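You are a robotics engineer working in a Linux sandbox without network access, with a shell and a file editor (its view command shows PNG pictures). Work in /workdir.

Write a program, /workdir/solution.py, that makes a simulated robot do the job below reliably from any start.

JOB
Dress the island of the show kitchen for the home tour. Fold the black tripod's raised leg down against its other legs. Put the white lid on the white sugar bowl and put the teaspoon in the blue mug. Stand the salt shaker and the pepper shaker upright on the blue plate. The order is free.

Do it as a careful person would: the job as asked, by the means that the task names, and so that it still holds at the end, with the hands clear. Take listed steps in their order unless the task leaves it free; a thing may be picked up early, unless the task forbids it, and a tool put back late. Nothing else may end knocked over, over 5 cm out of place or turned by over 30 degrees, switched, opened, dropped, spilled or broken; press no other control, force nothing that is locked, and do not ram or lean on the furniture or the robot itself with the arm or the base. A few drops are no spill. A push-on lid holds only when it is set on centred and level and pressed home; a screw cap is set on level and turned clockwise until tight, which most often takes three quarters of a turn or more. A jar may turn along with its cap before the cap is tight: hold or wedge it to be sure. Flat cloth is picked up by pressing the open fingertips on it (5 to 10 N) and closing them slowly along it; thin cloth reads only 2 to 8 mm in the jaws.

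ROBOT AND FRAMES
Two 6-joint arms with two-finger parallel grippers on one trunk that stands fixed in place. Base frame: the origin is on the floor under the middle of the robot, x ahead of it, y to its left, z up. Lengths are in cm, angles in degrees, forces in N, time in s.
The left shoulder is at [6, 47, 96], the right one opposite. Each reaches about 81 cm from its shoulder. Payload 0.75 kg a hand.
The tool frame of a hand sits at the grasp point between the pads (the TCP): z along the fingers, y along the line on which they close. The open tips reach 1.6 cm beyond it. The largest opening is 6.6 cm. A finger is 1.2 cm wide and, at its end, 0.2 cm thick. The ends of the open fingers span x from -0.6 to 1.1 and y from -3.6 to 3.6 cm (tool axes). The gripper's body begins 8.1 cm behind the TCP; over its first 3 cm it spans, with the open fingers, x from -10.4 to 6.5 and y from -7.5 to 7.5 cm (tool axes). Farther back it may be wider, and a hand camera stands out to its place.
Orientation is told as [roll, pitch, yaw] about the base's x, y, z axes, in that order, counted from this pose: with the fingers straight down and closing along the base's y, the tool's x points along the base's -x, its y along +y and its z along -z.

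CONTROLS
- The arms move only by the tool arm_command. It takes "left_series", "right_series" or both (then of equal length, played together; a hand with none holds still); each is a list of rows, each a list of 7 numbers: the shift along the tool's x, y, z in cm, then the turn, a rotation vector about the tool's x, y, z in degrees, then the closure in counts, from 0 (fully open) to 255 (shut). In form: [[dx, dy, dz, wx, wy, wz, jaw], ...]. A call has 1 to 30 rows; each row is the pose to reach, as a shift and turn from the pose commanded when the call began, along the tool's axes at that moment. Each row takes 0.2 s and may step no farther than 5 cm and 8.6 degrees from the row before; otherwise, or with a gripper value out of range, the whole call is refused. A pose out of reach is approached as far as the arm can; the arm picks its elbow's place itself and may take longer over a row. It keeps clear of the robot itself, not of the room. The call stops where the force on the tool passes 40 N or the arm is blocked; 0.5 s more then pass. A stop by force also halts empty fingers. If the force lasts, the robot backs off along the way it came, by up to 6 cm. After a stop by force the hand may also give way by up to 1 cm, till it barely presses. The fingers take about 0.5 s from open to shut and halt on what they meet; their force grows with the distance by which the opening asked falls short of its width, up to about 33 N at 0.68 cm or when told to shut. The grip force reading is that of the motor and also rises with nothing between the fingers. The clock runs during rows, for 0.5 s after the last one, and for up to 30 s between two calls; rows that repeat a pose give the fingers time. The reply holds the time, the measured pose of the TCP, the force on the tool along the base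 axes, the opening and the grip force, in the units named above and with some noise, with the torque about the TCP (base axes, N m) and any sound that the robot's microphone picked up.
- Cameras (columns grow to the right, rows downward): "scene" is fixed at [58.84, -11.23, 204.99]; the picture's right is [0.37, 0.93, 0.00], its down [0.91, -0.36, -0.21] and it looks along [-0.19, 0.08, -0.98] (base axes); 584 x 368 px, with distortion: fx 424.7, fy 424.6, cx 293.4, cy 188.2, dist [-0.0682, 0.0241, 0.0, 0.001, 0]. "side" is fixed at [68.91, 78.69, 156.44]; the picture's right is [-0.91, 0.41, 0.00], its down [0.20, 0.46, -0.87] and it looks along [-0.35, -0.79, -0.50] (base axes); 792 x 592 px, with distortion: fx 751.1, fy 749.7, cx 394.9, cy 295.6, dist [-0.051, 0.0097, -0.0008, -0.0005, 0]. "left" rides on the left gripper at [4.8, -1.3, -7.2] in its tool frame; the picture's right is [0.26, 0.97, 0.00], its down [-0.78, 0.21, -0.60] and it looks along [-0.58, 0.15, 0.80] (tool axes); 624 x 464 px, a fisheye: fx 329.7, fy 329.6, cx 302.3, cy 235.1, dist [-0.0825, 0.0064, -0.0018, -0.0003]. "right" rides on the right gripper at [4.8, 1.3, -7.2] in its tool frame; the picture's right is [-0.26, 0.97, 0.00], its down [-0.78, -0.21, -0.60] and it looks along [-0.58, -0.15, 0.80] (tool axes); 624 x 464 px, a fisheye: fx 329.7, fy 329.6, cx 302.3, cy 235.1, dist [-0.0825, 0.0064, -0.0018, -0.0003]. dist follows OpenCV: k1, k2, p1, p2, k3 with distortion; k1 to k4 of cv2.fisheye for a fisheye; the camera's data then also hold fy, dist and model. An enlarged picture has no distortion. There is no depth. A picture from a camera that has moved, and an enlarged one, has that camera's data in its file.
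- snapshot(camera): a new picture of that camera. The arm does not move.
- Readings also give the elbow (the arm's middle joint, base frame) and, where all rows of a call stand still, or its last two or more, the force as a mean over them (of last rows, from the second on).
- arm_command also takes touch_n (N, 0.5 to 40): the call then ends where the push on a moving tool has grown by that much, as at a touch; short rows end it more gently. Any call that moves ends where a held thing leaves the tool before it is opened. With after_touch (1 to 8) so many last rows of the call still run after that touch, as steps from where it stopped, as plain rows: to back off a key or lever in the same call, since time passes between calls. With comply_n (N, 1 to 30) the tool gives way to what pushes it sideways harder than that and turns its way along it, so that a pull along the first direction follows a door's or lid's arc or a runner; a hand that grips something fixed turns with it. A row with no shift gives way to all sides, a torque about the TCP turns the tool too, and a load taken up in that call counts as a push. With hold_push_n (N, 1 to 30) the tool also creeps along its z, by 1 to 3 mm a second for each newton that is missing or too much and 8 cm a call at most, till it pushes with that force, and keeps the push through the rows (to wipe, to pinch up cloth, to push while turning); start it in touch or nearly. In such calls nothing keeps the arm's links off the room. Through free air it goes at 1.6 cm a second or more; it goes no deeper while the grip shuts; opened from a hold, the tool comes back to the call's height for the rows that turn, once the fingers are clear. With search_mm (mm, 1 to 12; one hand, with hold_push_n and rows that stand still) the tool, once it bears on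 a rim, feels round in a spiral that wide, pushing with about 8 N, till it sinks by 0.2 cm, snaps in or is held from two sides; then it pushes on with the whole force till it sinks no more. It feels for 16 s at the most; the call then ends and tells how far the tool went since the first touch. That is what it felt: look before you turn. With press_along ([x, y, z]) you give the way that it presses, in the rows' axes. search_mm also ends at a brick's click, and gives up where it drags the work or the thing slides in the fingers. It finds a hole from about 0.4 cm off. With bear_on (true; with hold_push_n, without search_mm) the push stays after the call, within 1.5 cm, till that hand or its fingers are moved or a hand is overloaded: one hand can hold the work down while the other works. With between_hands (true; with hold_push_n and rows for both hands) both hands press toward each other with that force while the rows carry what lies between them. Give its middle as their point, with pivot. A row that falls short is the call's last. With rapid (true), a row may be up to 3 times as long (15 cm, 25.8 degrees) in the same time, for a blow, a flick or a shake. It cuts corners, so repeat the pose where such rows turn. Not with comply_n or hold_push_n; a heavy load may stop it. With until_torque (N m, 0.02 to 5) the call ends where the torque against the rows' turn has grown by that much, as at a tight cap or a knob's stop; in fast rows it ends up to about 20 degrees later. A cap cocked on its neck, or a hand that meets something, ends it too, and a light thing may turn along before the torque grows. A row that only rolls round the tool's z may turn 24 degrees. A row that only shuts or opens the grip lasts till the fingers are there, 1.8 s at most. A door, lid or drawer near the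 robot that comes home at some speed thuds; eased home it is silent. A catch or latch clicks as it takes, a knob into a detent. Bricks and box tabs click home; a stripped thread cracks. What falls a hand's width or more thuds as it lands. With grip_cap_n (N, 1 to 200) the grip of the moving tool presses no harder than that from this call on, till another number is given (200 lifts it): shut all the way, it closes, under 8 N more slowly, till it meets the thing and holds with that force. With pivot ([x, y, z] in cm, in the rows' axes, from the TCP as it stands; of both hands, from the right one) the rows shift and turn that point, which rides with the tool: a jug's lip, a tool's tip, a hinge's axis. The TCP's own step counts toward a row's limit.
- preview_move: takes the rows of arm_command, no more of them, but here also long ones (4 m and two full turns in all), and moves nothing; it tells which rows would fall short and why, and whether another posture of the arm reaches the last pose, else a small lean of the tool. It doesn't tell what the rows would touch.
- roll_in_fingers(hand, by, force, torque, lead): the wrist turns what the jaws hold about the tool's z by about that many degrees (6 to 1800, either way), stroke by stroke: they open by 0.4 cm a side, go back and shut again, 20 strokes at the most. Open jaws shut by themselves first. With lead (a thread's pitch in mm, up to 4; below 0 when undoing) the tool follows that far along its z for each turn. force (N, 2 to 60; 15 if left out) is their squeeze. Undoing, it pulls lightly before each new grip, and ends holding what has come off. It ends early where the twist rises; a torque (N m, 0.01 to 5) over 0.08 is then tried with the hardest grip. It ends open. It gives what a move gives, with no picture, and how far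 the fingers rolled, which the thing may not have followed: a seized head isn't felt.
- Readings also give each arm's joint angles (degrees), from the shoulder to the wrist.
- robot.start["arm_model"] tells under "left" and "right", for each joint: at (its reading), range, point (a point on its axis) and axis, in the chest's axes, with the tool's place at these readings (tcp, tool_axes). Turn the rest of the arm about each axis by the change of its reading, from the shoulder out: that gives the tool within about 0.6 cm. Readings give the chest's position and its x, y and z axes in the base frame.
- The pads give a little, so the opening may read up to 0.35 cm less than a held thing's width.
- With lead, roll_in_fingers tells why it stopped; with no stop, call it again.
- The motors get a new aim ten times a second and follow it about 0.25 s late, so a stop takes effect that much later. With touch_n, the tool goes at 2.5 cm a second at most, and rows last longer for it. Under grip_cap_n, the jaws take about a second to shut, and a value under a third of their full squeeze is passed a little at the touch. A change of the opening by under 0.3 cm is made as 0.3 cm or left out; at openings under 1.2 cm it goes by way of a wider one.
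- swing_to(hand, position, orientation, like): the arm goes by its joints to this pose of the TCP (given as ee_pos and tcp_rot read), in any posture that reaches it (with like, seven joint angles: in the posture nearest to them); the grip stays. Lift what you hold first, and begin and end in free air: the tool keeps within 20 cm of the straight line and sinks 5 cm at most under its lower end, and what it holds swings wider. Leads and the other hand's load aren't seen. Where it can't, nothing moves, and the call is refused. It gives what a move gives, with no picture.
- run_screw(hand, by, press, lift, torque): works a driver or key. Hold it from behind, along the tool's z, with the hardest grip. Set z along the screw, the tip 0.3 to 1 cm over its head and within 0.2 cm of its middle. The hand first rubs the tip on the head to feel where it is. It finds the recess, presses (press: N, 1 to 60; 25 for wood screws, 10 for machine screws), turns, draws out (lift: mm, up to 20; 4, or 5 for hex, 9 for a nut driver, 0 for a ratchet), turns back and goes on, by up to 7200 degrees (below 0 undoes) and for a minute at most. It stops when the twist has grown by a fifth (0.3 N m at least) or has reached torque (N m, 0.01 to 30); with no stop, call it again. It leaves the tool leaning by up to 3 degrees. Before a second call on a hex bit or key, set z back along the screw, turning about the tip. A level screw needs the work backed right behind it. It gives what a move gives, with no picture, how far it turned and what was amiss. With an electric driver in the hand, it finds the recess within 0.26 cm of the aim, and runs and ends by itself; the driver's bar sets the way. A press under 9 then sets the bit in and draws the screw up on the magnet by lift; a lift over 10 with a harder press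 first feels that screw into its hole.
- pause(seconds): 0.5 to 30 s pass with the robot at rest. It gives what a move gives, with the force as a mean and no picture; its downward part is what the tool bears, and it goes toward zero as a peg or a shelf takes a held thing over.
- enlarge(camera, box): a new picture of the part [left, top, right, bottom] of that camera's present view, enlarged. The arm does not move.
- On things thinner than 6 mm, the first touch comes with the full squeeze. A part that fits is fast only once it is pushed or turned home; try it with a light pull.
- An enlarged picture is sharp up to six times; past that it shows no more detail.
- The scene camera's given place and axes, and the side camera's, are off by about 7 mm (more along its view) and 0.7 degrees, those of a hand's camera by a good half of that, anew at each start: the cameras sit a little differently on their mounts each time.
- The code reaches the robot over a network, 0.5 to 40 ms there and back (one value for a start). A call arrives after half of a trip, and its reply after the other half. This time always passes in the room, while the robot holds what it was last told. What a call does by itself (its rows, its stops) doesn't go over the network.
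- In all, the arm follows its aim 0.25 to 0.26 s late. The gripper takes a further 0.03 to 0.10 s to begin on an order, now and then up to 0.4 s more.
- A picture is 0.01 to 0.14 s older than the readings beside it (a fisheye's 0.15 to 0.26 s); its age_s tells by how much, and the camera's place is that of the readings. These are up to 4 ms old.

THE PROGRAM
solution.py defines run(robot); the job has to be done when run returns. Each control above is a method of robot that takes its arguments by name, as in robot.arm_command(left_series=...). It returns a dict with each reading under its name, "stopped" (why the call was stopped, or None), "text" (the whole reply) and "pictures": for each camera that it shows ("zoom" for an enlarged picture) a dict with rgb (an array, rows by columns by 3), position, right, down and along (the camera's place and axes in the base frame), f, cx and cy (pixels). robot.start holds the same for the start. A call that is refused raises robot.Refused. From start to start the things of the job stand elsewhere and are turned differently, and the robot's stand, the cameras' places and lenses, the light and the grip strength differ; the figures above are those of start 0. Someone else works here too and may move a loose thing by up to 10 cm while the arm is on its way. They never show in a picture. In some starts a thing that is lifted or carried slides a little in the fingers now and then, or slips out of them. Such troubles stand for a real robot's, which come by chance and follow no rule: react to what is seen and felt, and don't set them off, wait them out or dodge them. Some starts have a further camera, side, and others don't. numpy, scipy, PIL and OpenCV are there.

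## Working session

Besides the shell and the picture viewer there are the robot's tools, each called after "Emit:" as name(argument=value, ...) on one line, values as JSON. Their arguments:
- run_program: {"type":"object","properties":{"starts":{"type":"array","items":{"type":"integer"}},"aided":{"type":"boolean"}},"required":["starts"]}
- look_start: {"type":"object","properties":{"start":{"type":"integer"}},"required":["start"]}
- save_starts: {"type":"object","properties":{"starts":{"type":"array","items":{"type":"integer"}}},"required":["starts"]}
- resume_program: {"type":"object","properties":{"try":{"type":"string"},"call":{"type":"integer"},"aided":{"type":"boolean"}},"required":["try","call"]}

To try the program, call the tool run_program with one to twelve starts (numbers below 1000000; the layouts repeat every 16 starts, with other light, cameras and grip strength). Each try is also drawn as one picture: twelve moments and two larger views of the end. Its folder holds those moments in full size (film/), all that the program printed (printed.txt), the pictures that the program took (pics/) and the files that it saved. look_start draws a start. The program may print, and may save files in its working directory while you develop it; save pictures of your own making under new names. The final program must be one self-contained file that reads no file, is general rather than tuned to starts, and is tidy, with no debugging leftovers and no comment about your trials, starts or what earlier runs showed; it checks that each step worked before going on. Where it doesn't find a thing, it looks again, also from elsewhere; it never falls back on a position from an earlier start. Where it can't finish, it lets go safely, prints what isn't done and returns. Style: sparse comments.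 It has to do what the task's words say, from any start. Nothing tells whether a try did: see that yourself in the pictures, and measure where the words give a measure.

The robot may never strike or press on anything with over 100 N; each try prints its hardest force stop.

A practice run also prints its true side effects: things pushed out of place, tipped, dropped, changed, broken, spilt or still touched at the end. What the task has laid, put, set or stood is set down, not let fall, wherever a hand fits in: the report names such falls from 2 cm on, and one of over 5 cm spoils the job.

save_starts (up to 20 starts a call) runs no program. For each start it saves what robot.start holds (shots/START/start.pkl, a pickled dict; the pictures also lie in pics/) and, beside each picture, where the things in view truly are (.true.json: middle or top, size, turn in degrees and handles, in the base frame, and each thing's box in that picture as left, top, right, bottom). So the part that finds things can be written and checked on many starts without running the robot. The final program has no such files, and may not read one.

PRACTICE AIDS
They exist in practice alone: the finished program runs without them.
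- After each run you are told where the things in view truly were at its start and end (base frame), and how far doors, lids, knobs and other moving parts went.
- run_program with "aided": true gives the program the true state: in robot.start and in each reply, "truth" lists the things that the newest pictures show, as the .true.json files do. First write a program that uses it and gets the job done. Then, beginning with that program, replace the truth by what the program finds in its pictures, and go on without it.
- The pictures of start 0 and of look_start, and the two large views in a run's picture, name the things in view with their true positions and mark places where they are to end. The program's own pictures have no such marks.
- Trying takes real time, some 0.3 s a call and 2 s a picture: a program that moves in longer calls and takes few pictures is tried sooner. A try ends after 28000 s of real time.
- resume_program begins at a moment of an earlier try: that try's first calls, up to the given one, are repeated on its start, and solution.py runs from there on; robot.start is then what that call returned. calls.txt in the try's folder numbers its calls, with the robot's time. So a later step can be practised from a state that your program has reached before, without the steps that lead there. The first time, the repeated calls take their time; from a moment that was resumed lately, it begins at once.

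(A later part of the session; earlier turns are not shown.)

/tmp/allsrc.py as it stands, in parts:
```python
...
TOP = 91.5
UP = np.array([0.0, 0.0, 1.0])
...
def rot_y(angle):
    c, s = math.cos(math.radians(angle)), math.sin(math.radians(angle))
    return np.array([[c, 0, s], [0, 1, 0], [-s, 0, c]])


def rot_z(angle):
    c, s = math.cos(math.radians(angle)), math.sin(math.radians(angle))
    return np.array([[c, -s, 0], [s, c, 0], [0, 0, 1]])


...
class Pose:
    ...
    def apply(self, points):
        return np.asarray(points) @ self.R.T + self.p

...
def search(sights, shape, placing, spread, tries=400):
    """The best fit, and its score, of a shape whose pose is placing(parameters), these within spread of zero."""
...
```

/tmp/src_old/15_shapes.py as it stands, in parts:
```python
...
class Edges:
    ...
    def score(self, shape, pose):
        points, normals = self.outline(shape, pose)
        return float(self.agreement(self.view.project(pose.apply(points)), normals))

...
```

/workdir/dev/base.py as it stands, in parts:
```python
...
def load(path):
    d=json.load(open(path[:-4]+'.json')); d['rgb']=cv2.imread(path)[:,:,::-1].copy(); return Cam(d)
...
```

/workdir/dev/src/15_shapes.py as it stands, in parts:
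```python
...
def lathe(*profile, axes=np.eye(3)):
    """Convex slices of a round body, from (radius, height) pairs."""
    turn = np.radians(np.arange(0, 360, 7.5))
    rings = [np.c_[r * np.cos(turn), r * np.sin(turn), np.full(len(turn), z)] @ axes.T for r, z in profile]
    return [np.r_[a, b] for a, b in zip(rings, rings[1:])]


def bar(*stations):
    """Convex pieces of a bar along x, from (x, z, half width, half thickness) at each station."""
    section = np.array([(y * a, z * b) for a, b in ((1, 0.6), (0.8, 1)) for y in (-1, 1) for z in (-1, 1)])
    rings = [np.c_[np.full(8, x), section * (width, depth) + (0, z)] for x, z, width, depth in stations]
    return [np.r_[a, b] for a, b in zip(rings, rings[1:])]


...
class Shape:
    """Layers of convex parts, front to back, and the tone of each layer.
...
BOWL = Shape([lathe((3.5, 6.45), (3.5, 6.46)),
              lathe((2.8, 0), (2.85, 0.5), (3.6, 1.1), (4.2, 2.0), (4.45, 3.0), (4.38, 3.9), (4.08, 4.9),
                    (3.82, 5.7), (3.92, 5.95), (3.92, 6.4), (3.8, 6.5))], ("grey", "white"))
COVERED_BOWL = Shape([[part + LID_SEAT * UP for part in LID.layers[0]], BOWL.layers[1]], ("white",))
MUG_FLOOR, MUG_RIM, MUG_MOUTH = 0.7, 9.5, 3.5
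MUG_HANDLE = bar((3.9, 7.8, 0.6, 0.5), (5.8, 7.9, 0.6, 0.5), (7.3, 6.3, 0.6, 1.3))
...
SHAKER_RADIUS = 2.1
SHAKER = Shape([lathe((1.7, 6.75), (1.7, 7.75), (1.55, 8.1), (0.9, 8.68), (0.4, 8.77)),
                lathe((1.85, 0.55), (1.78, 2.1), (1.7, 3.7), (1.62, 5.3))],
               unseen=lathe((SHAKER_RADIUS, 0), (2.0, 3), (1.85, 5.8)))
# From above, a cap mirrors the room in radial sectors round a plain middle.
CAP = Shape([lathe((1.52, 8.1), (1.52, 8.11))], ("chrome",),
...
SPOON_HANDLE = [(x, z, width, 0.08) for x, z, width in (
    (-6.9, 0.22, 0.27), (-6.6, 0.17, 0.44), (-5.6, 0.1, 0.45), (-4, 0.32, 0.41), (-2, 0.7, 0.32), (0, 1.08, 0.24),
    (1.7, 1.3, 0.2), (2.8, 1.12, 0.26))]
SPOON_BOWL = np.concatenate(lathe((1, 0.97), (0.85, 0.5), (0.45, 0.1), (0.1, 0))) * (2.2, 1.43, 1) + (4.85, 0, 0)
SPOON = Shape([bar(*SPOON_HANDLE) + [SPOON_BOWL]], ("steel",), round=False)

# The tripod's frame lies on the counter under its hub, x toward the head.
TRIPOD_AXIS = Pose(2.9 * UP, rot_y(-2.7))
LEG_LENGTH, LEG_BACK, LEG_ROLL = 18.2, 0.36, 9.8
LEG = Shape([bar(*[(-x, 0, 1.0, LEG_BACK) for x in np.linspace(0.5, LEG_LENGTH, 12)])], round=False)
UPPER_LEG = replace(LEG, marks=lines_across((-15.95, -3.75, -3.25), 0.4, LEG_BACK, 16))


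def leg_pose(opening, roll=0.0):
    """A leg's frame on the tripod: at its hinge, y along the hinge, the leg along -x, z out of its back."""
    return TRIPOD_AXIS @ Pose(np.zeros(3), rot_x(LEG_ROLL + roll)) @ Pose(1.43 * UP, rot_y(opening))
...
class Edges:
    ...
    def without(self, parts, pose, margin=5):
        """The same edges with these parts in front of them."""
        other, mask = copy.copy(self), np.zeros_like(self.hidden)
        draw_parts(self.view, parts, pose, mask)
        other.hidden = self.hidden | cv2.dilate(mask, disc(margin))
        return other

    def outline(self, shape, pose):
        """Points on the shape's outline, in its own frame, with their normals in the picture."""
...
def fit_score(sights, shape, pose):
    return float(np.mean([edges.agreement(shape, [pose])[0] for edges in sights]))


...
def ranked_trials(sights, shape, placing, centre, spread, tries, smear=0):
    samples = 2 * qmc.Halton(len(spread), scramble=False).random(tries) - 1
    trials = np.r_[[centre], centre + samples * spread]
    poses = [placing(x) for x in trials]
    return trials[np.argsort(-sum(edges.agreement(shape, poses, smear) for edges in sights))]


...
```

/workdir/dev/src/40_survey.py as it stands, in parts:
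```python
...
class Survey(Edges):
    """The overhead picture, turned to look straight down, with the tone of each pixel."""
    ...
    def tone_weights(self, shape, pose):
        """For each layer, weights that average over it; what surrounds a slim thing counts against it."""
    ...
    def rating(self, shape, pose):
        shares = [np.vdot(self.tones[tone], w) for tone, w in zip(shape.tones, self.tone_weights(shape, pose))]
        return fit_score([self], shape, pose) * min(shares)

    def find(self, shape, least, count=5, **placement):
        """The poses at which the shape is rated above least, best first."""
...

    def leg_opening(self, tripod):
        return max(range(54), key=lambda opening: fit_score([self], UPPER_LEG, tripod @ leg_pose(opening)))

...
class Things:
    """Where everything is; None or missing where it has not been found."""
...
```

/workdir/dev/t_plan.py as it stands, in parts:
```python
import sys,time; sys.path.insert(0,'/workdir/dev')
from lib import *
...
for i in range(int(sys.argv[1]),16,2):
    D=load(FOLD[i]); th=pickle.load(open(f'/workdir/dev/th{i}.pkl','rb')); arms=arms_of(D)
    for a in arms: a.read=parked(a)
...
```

View /tmp/m.png

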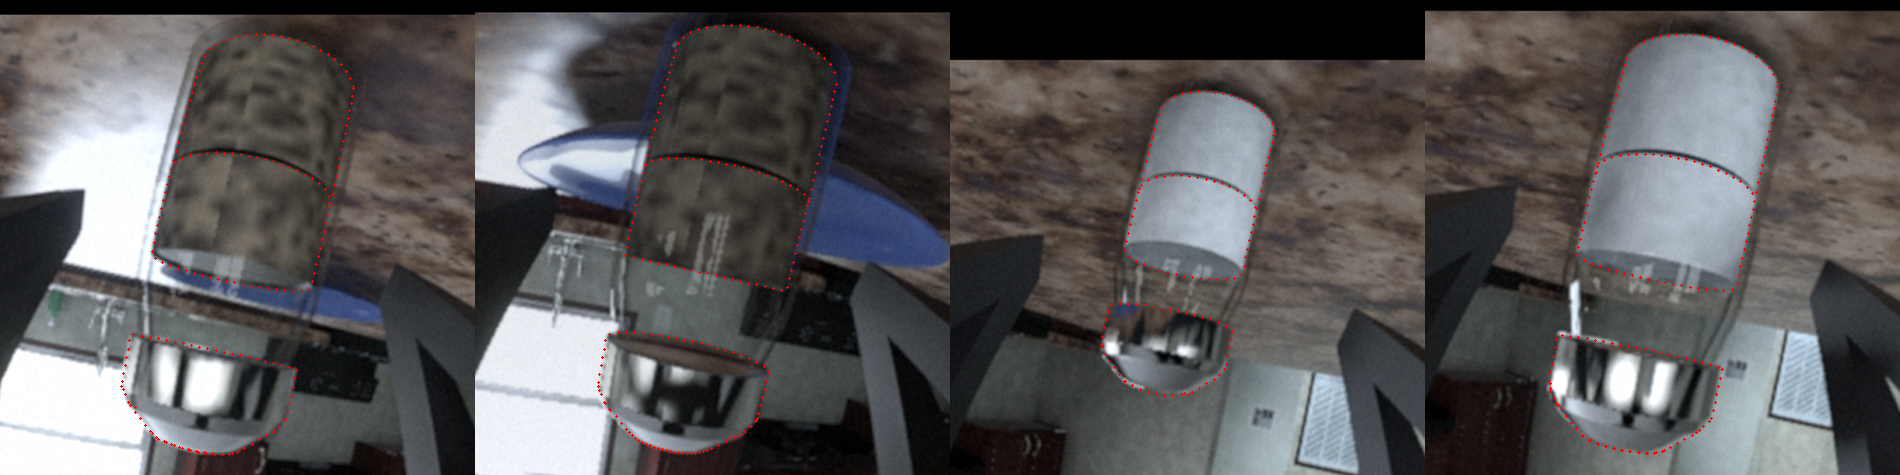

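```bash
cd /workdir; python - <<'E'
p='dev/src/15_shapes.py'; s=open(p).read()
a=s.index('SHAKER = Shape'); b=s.index('# From above, a cap')
s=s[:a]+'''SHAKER = Shape([lathe((1.67, 6.84), (1.67, 7.84), (1.5, 8.1), (0.9, 8.66), (0.3, 8.82)),
                lathe((1.68, 3.35), (1.63, 5.2)), lathe((1.79, 0.45), (1.68, 3.35))],
               unseen=lathe((SHAKER_RADIUS, 0), (2.0, 3), (1.85, 5.8)))
'''+s[b:]
s=s.replace('''("steel",), round=False)

# The tripod''','''("steel",), round=False)
SPOON_STEM = Shape([bar(*SPOON_HANDLE[:6])], round=False)


def leaning_spoon(mug, azimuth, skew, lean):
    """The spoon's pose with its tip on the mug's floor and its handle on the rim."""
    rim = Pose(mug.p + rot_z(azimuth) @ [MUG_MOUTH, 0, MUG_RIM], rot_z(azimuth + 180 + skew) @ rot_y(90 - lean))
    return rim @ Pose(np.array([(MUG_RIM - MUG_FLOOR) / math.cos(math.radians(lean)) - 7, 0, -0.4]))


# The tripod''')
open(p,'w').write(s)
p='dev/src/40_survey.py'; s=open(p).read()
s=s.replace('''    def leg_opening(self''','''    def spoon_in(self, mug):
        """The best pose for a spoon that leans in the mug, and its score."""
        fits = []
        for azimuth in range(0, 360, 15):
            def placing(x):
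                return leaning_spoon(mug, *(x + [azimuth, 0, 28]))

            pose = placing(ranked_trials([self], SPOON_STEM, placing, np.zeros(3), [9, 20, 9], 200)[0])
            fits.append((pose, fit_score([self], SPOON_STEM, pose)))
        return max(fits, key=lambda fit: fit[1])

    def leg_opening(self''')
open(p,'w').write(s)
E
cat > /tmp/a.py <<'E'
import sys,time; sys.path.insert(0,'/workdir/dev')
from lib import *
k=int(sys.argv[1])
for i in [*range(k,16,2)]+[[100+19,100+36],[100+30,100+50]][k]:
    if i<100: D=load(FOLD[i]); S=Survey(D['m']); th=pickle.load(open(f'dev/th{i}.pkl','rb'))
    else: S=survey_of('012_start5',i-100); th=Things(mug=Pose(np.array([44.04,-45.4,TOP])),bowl=Pose(np.array([64.62,-24.91,TOP])))
    t=time.time(); pose,sc=S.spoon_in(th.mug); t=time.time()-t
    r=[S.rating(SPOON,p) for p in S.find(SPOON,0.02,count=4)]
    print(i,'inmug %.2f %.1fs'%(sc,t),'bowl %.2f cov %.2f white %.2f'%(S.rating(BOWL,th.bowl),S.rating(COVERED_BOWL,th.bowl),np.vdot(S.tones['white'],S.tone_weights(BOWL,th.bowl)[0])),'spoon',np.array(r),flush=True)
    if i>120:
        im,P=crop(S.view,th.mug.p+9*UP,80,3); dots(im,P(pose.apply(S.outline(SPOON_STEM,pose)[0]))); cv2.imwrite('/tmp/m.png',im)
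E
python /tmp/a.py 0 > /tmp/o0 & python /tmp/a.py 1 > /tmp/o1; wait; cat /tmp/o0 /tmp/o1
```

```text
0 inmug 0.11 0.3s bowl 0.95 cov 0.24 white 0.10 spoon [0.57 0.17 0.15 0.04]
2 inmug 0.21 0.4s bowl 0.90 cov 0.26 white 0.19 spoon [0.72 0.15 0.11 0.08]
4 inmug 0.14 0.3s bowl 0.92 cov 0.23 white 0.12 spoon [0.67 0.19 0.14]
6 inmug 0.34 0.3s bowl 0.85 cov 0.21 white 0.15 spoon [0.62 0.16 0.14 0.04]
8 inmug 0.27 0.3s bowl 0.91 cov 0.24 white 0.12 spoon [0.68 0.18 0.15]
10 inmug 0.07 0.3s bowl 0.91 cov 0.24 white 0.12 spoon [0.63 0.28 0.12]
12 inmug 0.06 0.5s bowl 0.95 cov 0.23 white 0.09 spoon [0.46 0.27 0.12]
14 inmug 0.16 0.3s bowl 0.91 cov 0.25 white 0.14 spoon [0.53 0.22 0.15 0.11]
119 inmug 0.11 0.4s bowl 0.78 cov 0.81 white 1.00 spoon [0.65 0.09 0.08 0.06]
136 inmug 0.48 0.3s bowl 0.77 cov 0.79 white 0.97 spoon [0.2  0.15 0.1 ]
1 inmug 0.29 0.3s bowl 0.89 cov 0.27 white 0.21 spoon [0.64 0.14 0.14 0.08]
3 inmug 0.20 0.4s bowl 0.90 cov 0.22 white 0.10 spoon [0.67 0.14]
5 inmug 0.12 0.3s bowl 0.95 cov 0.23 white 0.10 spoon [0.65 0.13 0.09]
7 inmug 0.13 0.4s bowl 0.85 cov 0.24 white 0.13 spoon [0.76 0.21 0.16]
9 inmug 0.03 0.3s bowl 0.92 cov 0.24 white 0.11 spoon [0.58 0.18]
11 inmug 0.24 0.3s bowl 0.90 cov 0.26 white 0.17 spoon [0.68 0.09 0.09 0.08]
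13 inmug 0.29 0.3s bowl 0.93 cov 0.24 white 0.10 spoon [0.65 0.19 0.15]
15 inmug 0.21 0.3s bowl 0.91 cov 0.26 white 0.16 spoon [0.62 0.32 0.04]
130 inmug 0.49 0.3s bowl 0.78 cov 0.82 white 1.00 spoon [0.12 0.09 0.06 0.03]
150 inmug 0.47 0.3s bowl 0.75 cov 0.77 white 0.95 spoon [0.12 0.12 0.1 ]
```

View /tmp/m.png

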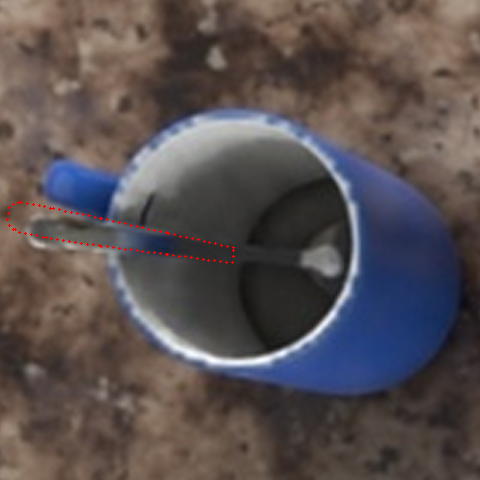

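```bash
cd /workdir; python - <<'E'
p='dev/src/40_survey.py'; s=open(p).read()
a=s.index('    def spoon_in'); b=s.index('    def leg_opening(self')
s=s[:a]+'''    def spoon_in(self, mug):
        """The best pose for a spoon that leans in the mug, and its score."""
        fits = []
        for azimuth in range(0, 360, 15):
            def placing(x):
                return leaning_spoon(mug, *(x + [azimuth, 0, 26]))

            x, score = search([self], SPOON_STEM, placing, [9, 25, 10], tries=200)
            fits.append((placing(x), score))
        return max(fits, key=lambda fit: fit[1])

'''+s[b:]
open(p,'w').write(s)
E
sed -i 's/r=\[S.rating.*/r=[]/' /tmp/a.py; python /tmp/a.py 0 > /tmp/o0 & python /tmp/a.py 1 > /tmp/o1; wait; cat /tmp/o0 /tmp/o1 | cut -d' ' -f1-4 | tr '\n' ';'
```

```text
0 inmug 0.26 2.4s;2 inmug 0.25 2.3s;4 inmug 0.35 2.4s;6 inmug 0.34 2.0s;8 inmug 0.34 2.7s;10 inmug 0.32 2.5s;12 inmug 0.05 2.1s;14 inmug 0.36 2.2s;119 inmug 0.24 2.2s;136 inmug 0.51 2.2s;1 inmug 0.39 2.1s;3 inmug 0.21 2.1s;5 inmug 0.29 2.2s;7 inmug 0.26 2.3s;9 inmug 0.17 1.9s;11 inmug 0.33 2.1s;13 inmug 0.29 2.4s;15 inmug 0.29 2.2s;130 inmug 0.52 2.1s;150 inmug 0.53 2.1s;
```

View /tmp/m.png

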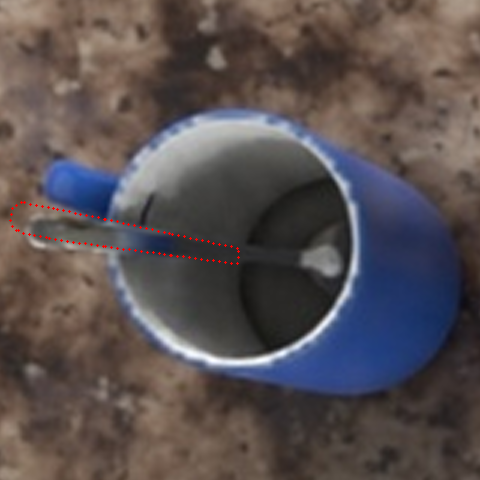

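```bash
cd /workdir; python - <<'E'
p='dev/src/40_survey.py'; s=open(p).read()
s=s.replace('''        fits = []
        for azimuth in range(0, 360, 15):''','''        fits, edges = [], self.without(MUG_HANDLE, mug, margin=3)
        for azimuth in range(0, 360, 15):''').replace("search([self], SPOON_STEM","search([edges], SPOON_STEM")
open(p,'w').write(s)
p='dev/src/15_shapes.py'; s=open(p).read()
s=s.replace("bar(*SPOON_HANDLE[:6])","bar(*SPOON_HANDLE)")
open(p,'w').write(s)
E
sed -i 's/else: S=survey_of(\(.*\)); th=Things(\(.*\))$/else: S=survey_of(\1); th=Things(\2); th.mug=Pose(th.mug.p,S.handle_turn(th.mug))/' /tmp/a.py; python /tmp/a.py 0 > /tmp/o0 & python /tmp/a.py 1 > /tmp/o1; wait; cat /tmp/o0 /tmp/o1 | cut -d' ' -f1-3 | tr '\n' ';'
```

```text
0 inmug 0.28;2 inmug 0.25;4 inmug 0.29;6 inmug 0.36;8 inmug 0.39;10 inmug 0.27;12 inmug 0.19;14 inmug 0.28;119 inmug 0.25;136 inmug 0.46;1 inmug 0.44;3 inmug 0.34;5 inmug 0.35;7 inmug 0.27;9 inmug 0.23;11 inmug 0.35;13 inmug 0.24;15 inmug 0.34;130 inmug 0.40;150 inmug 0.46;
```

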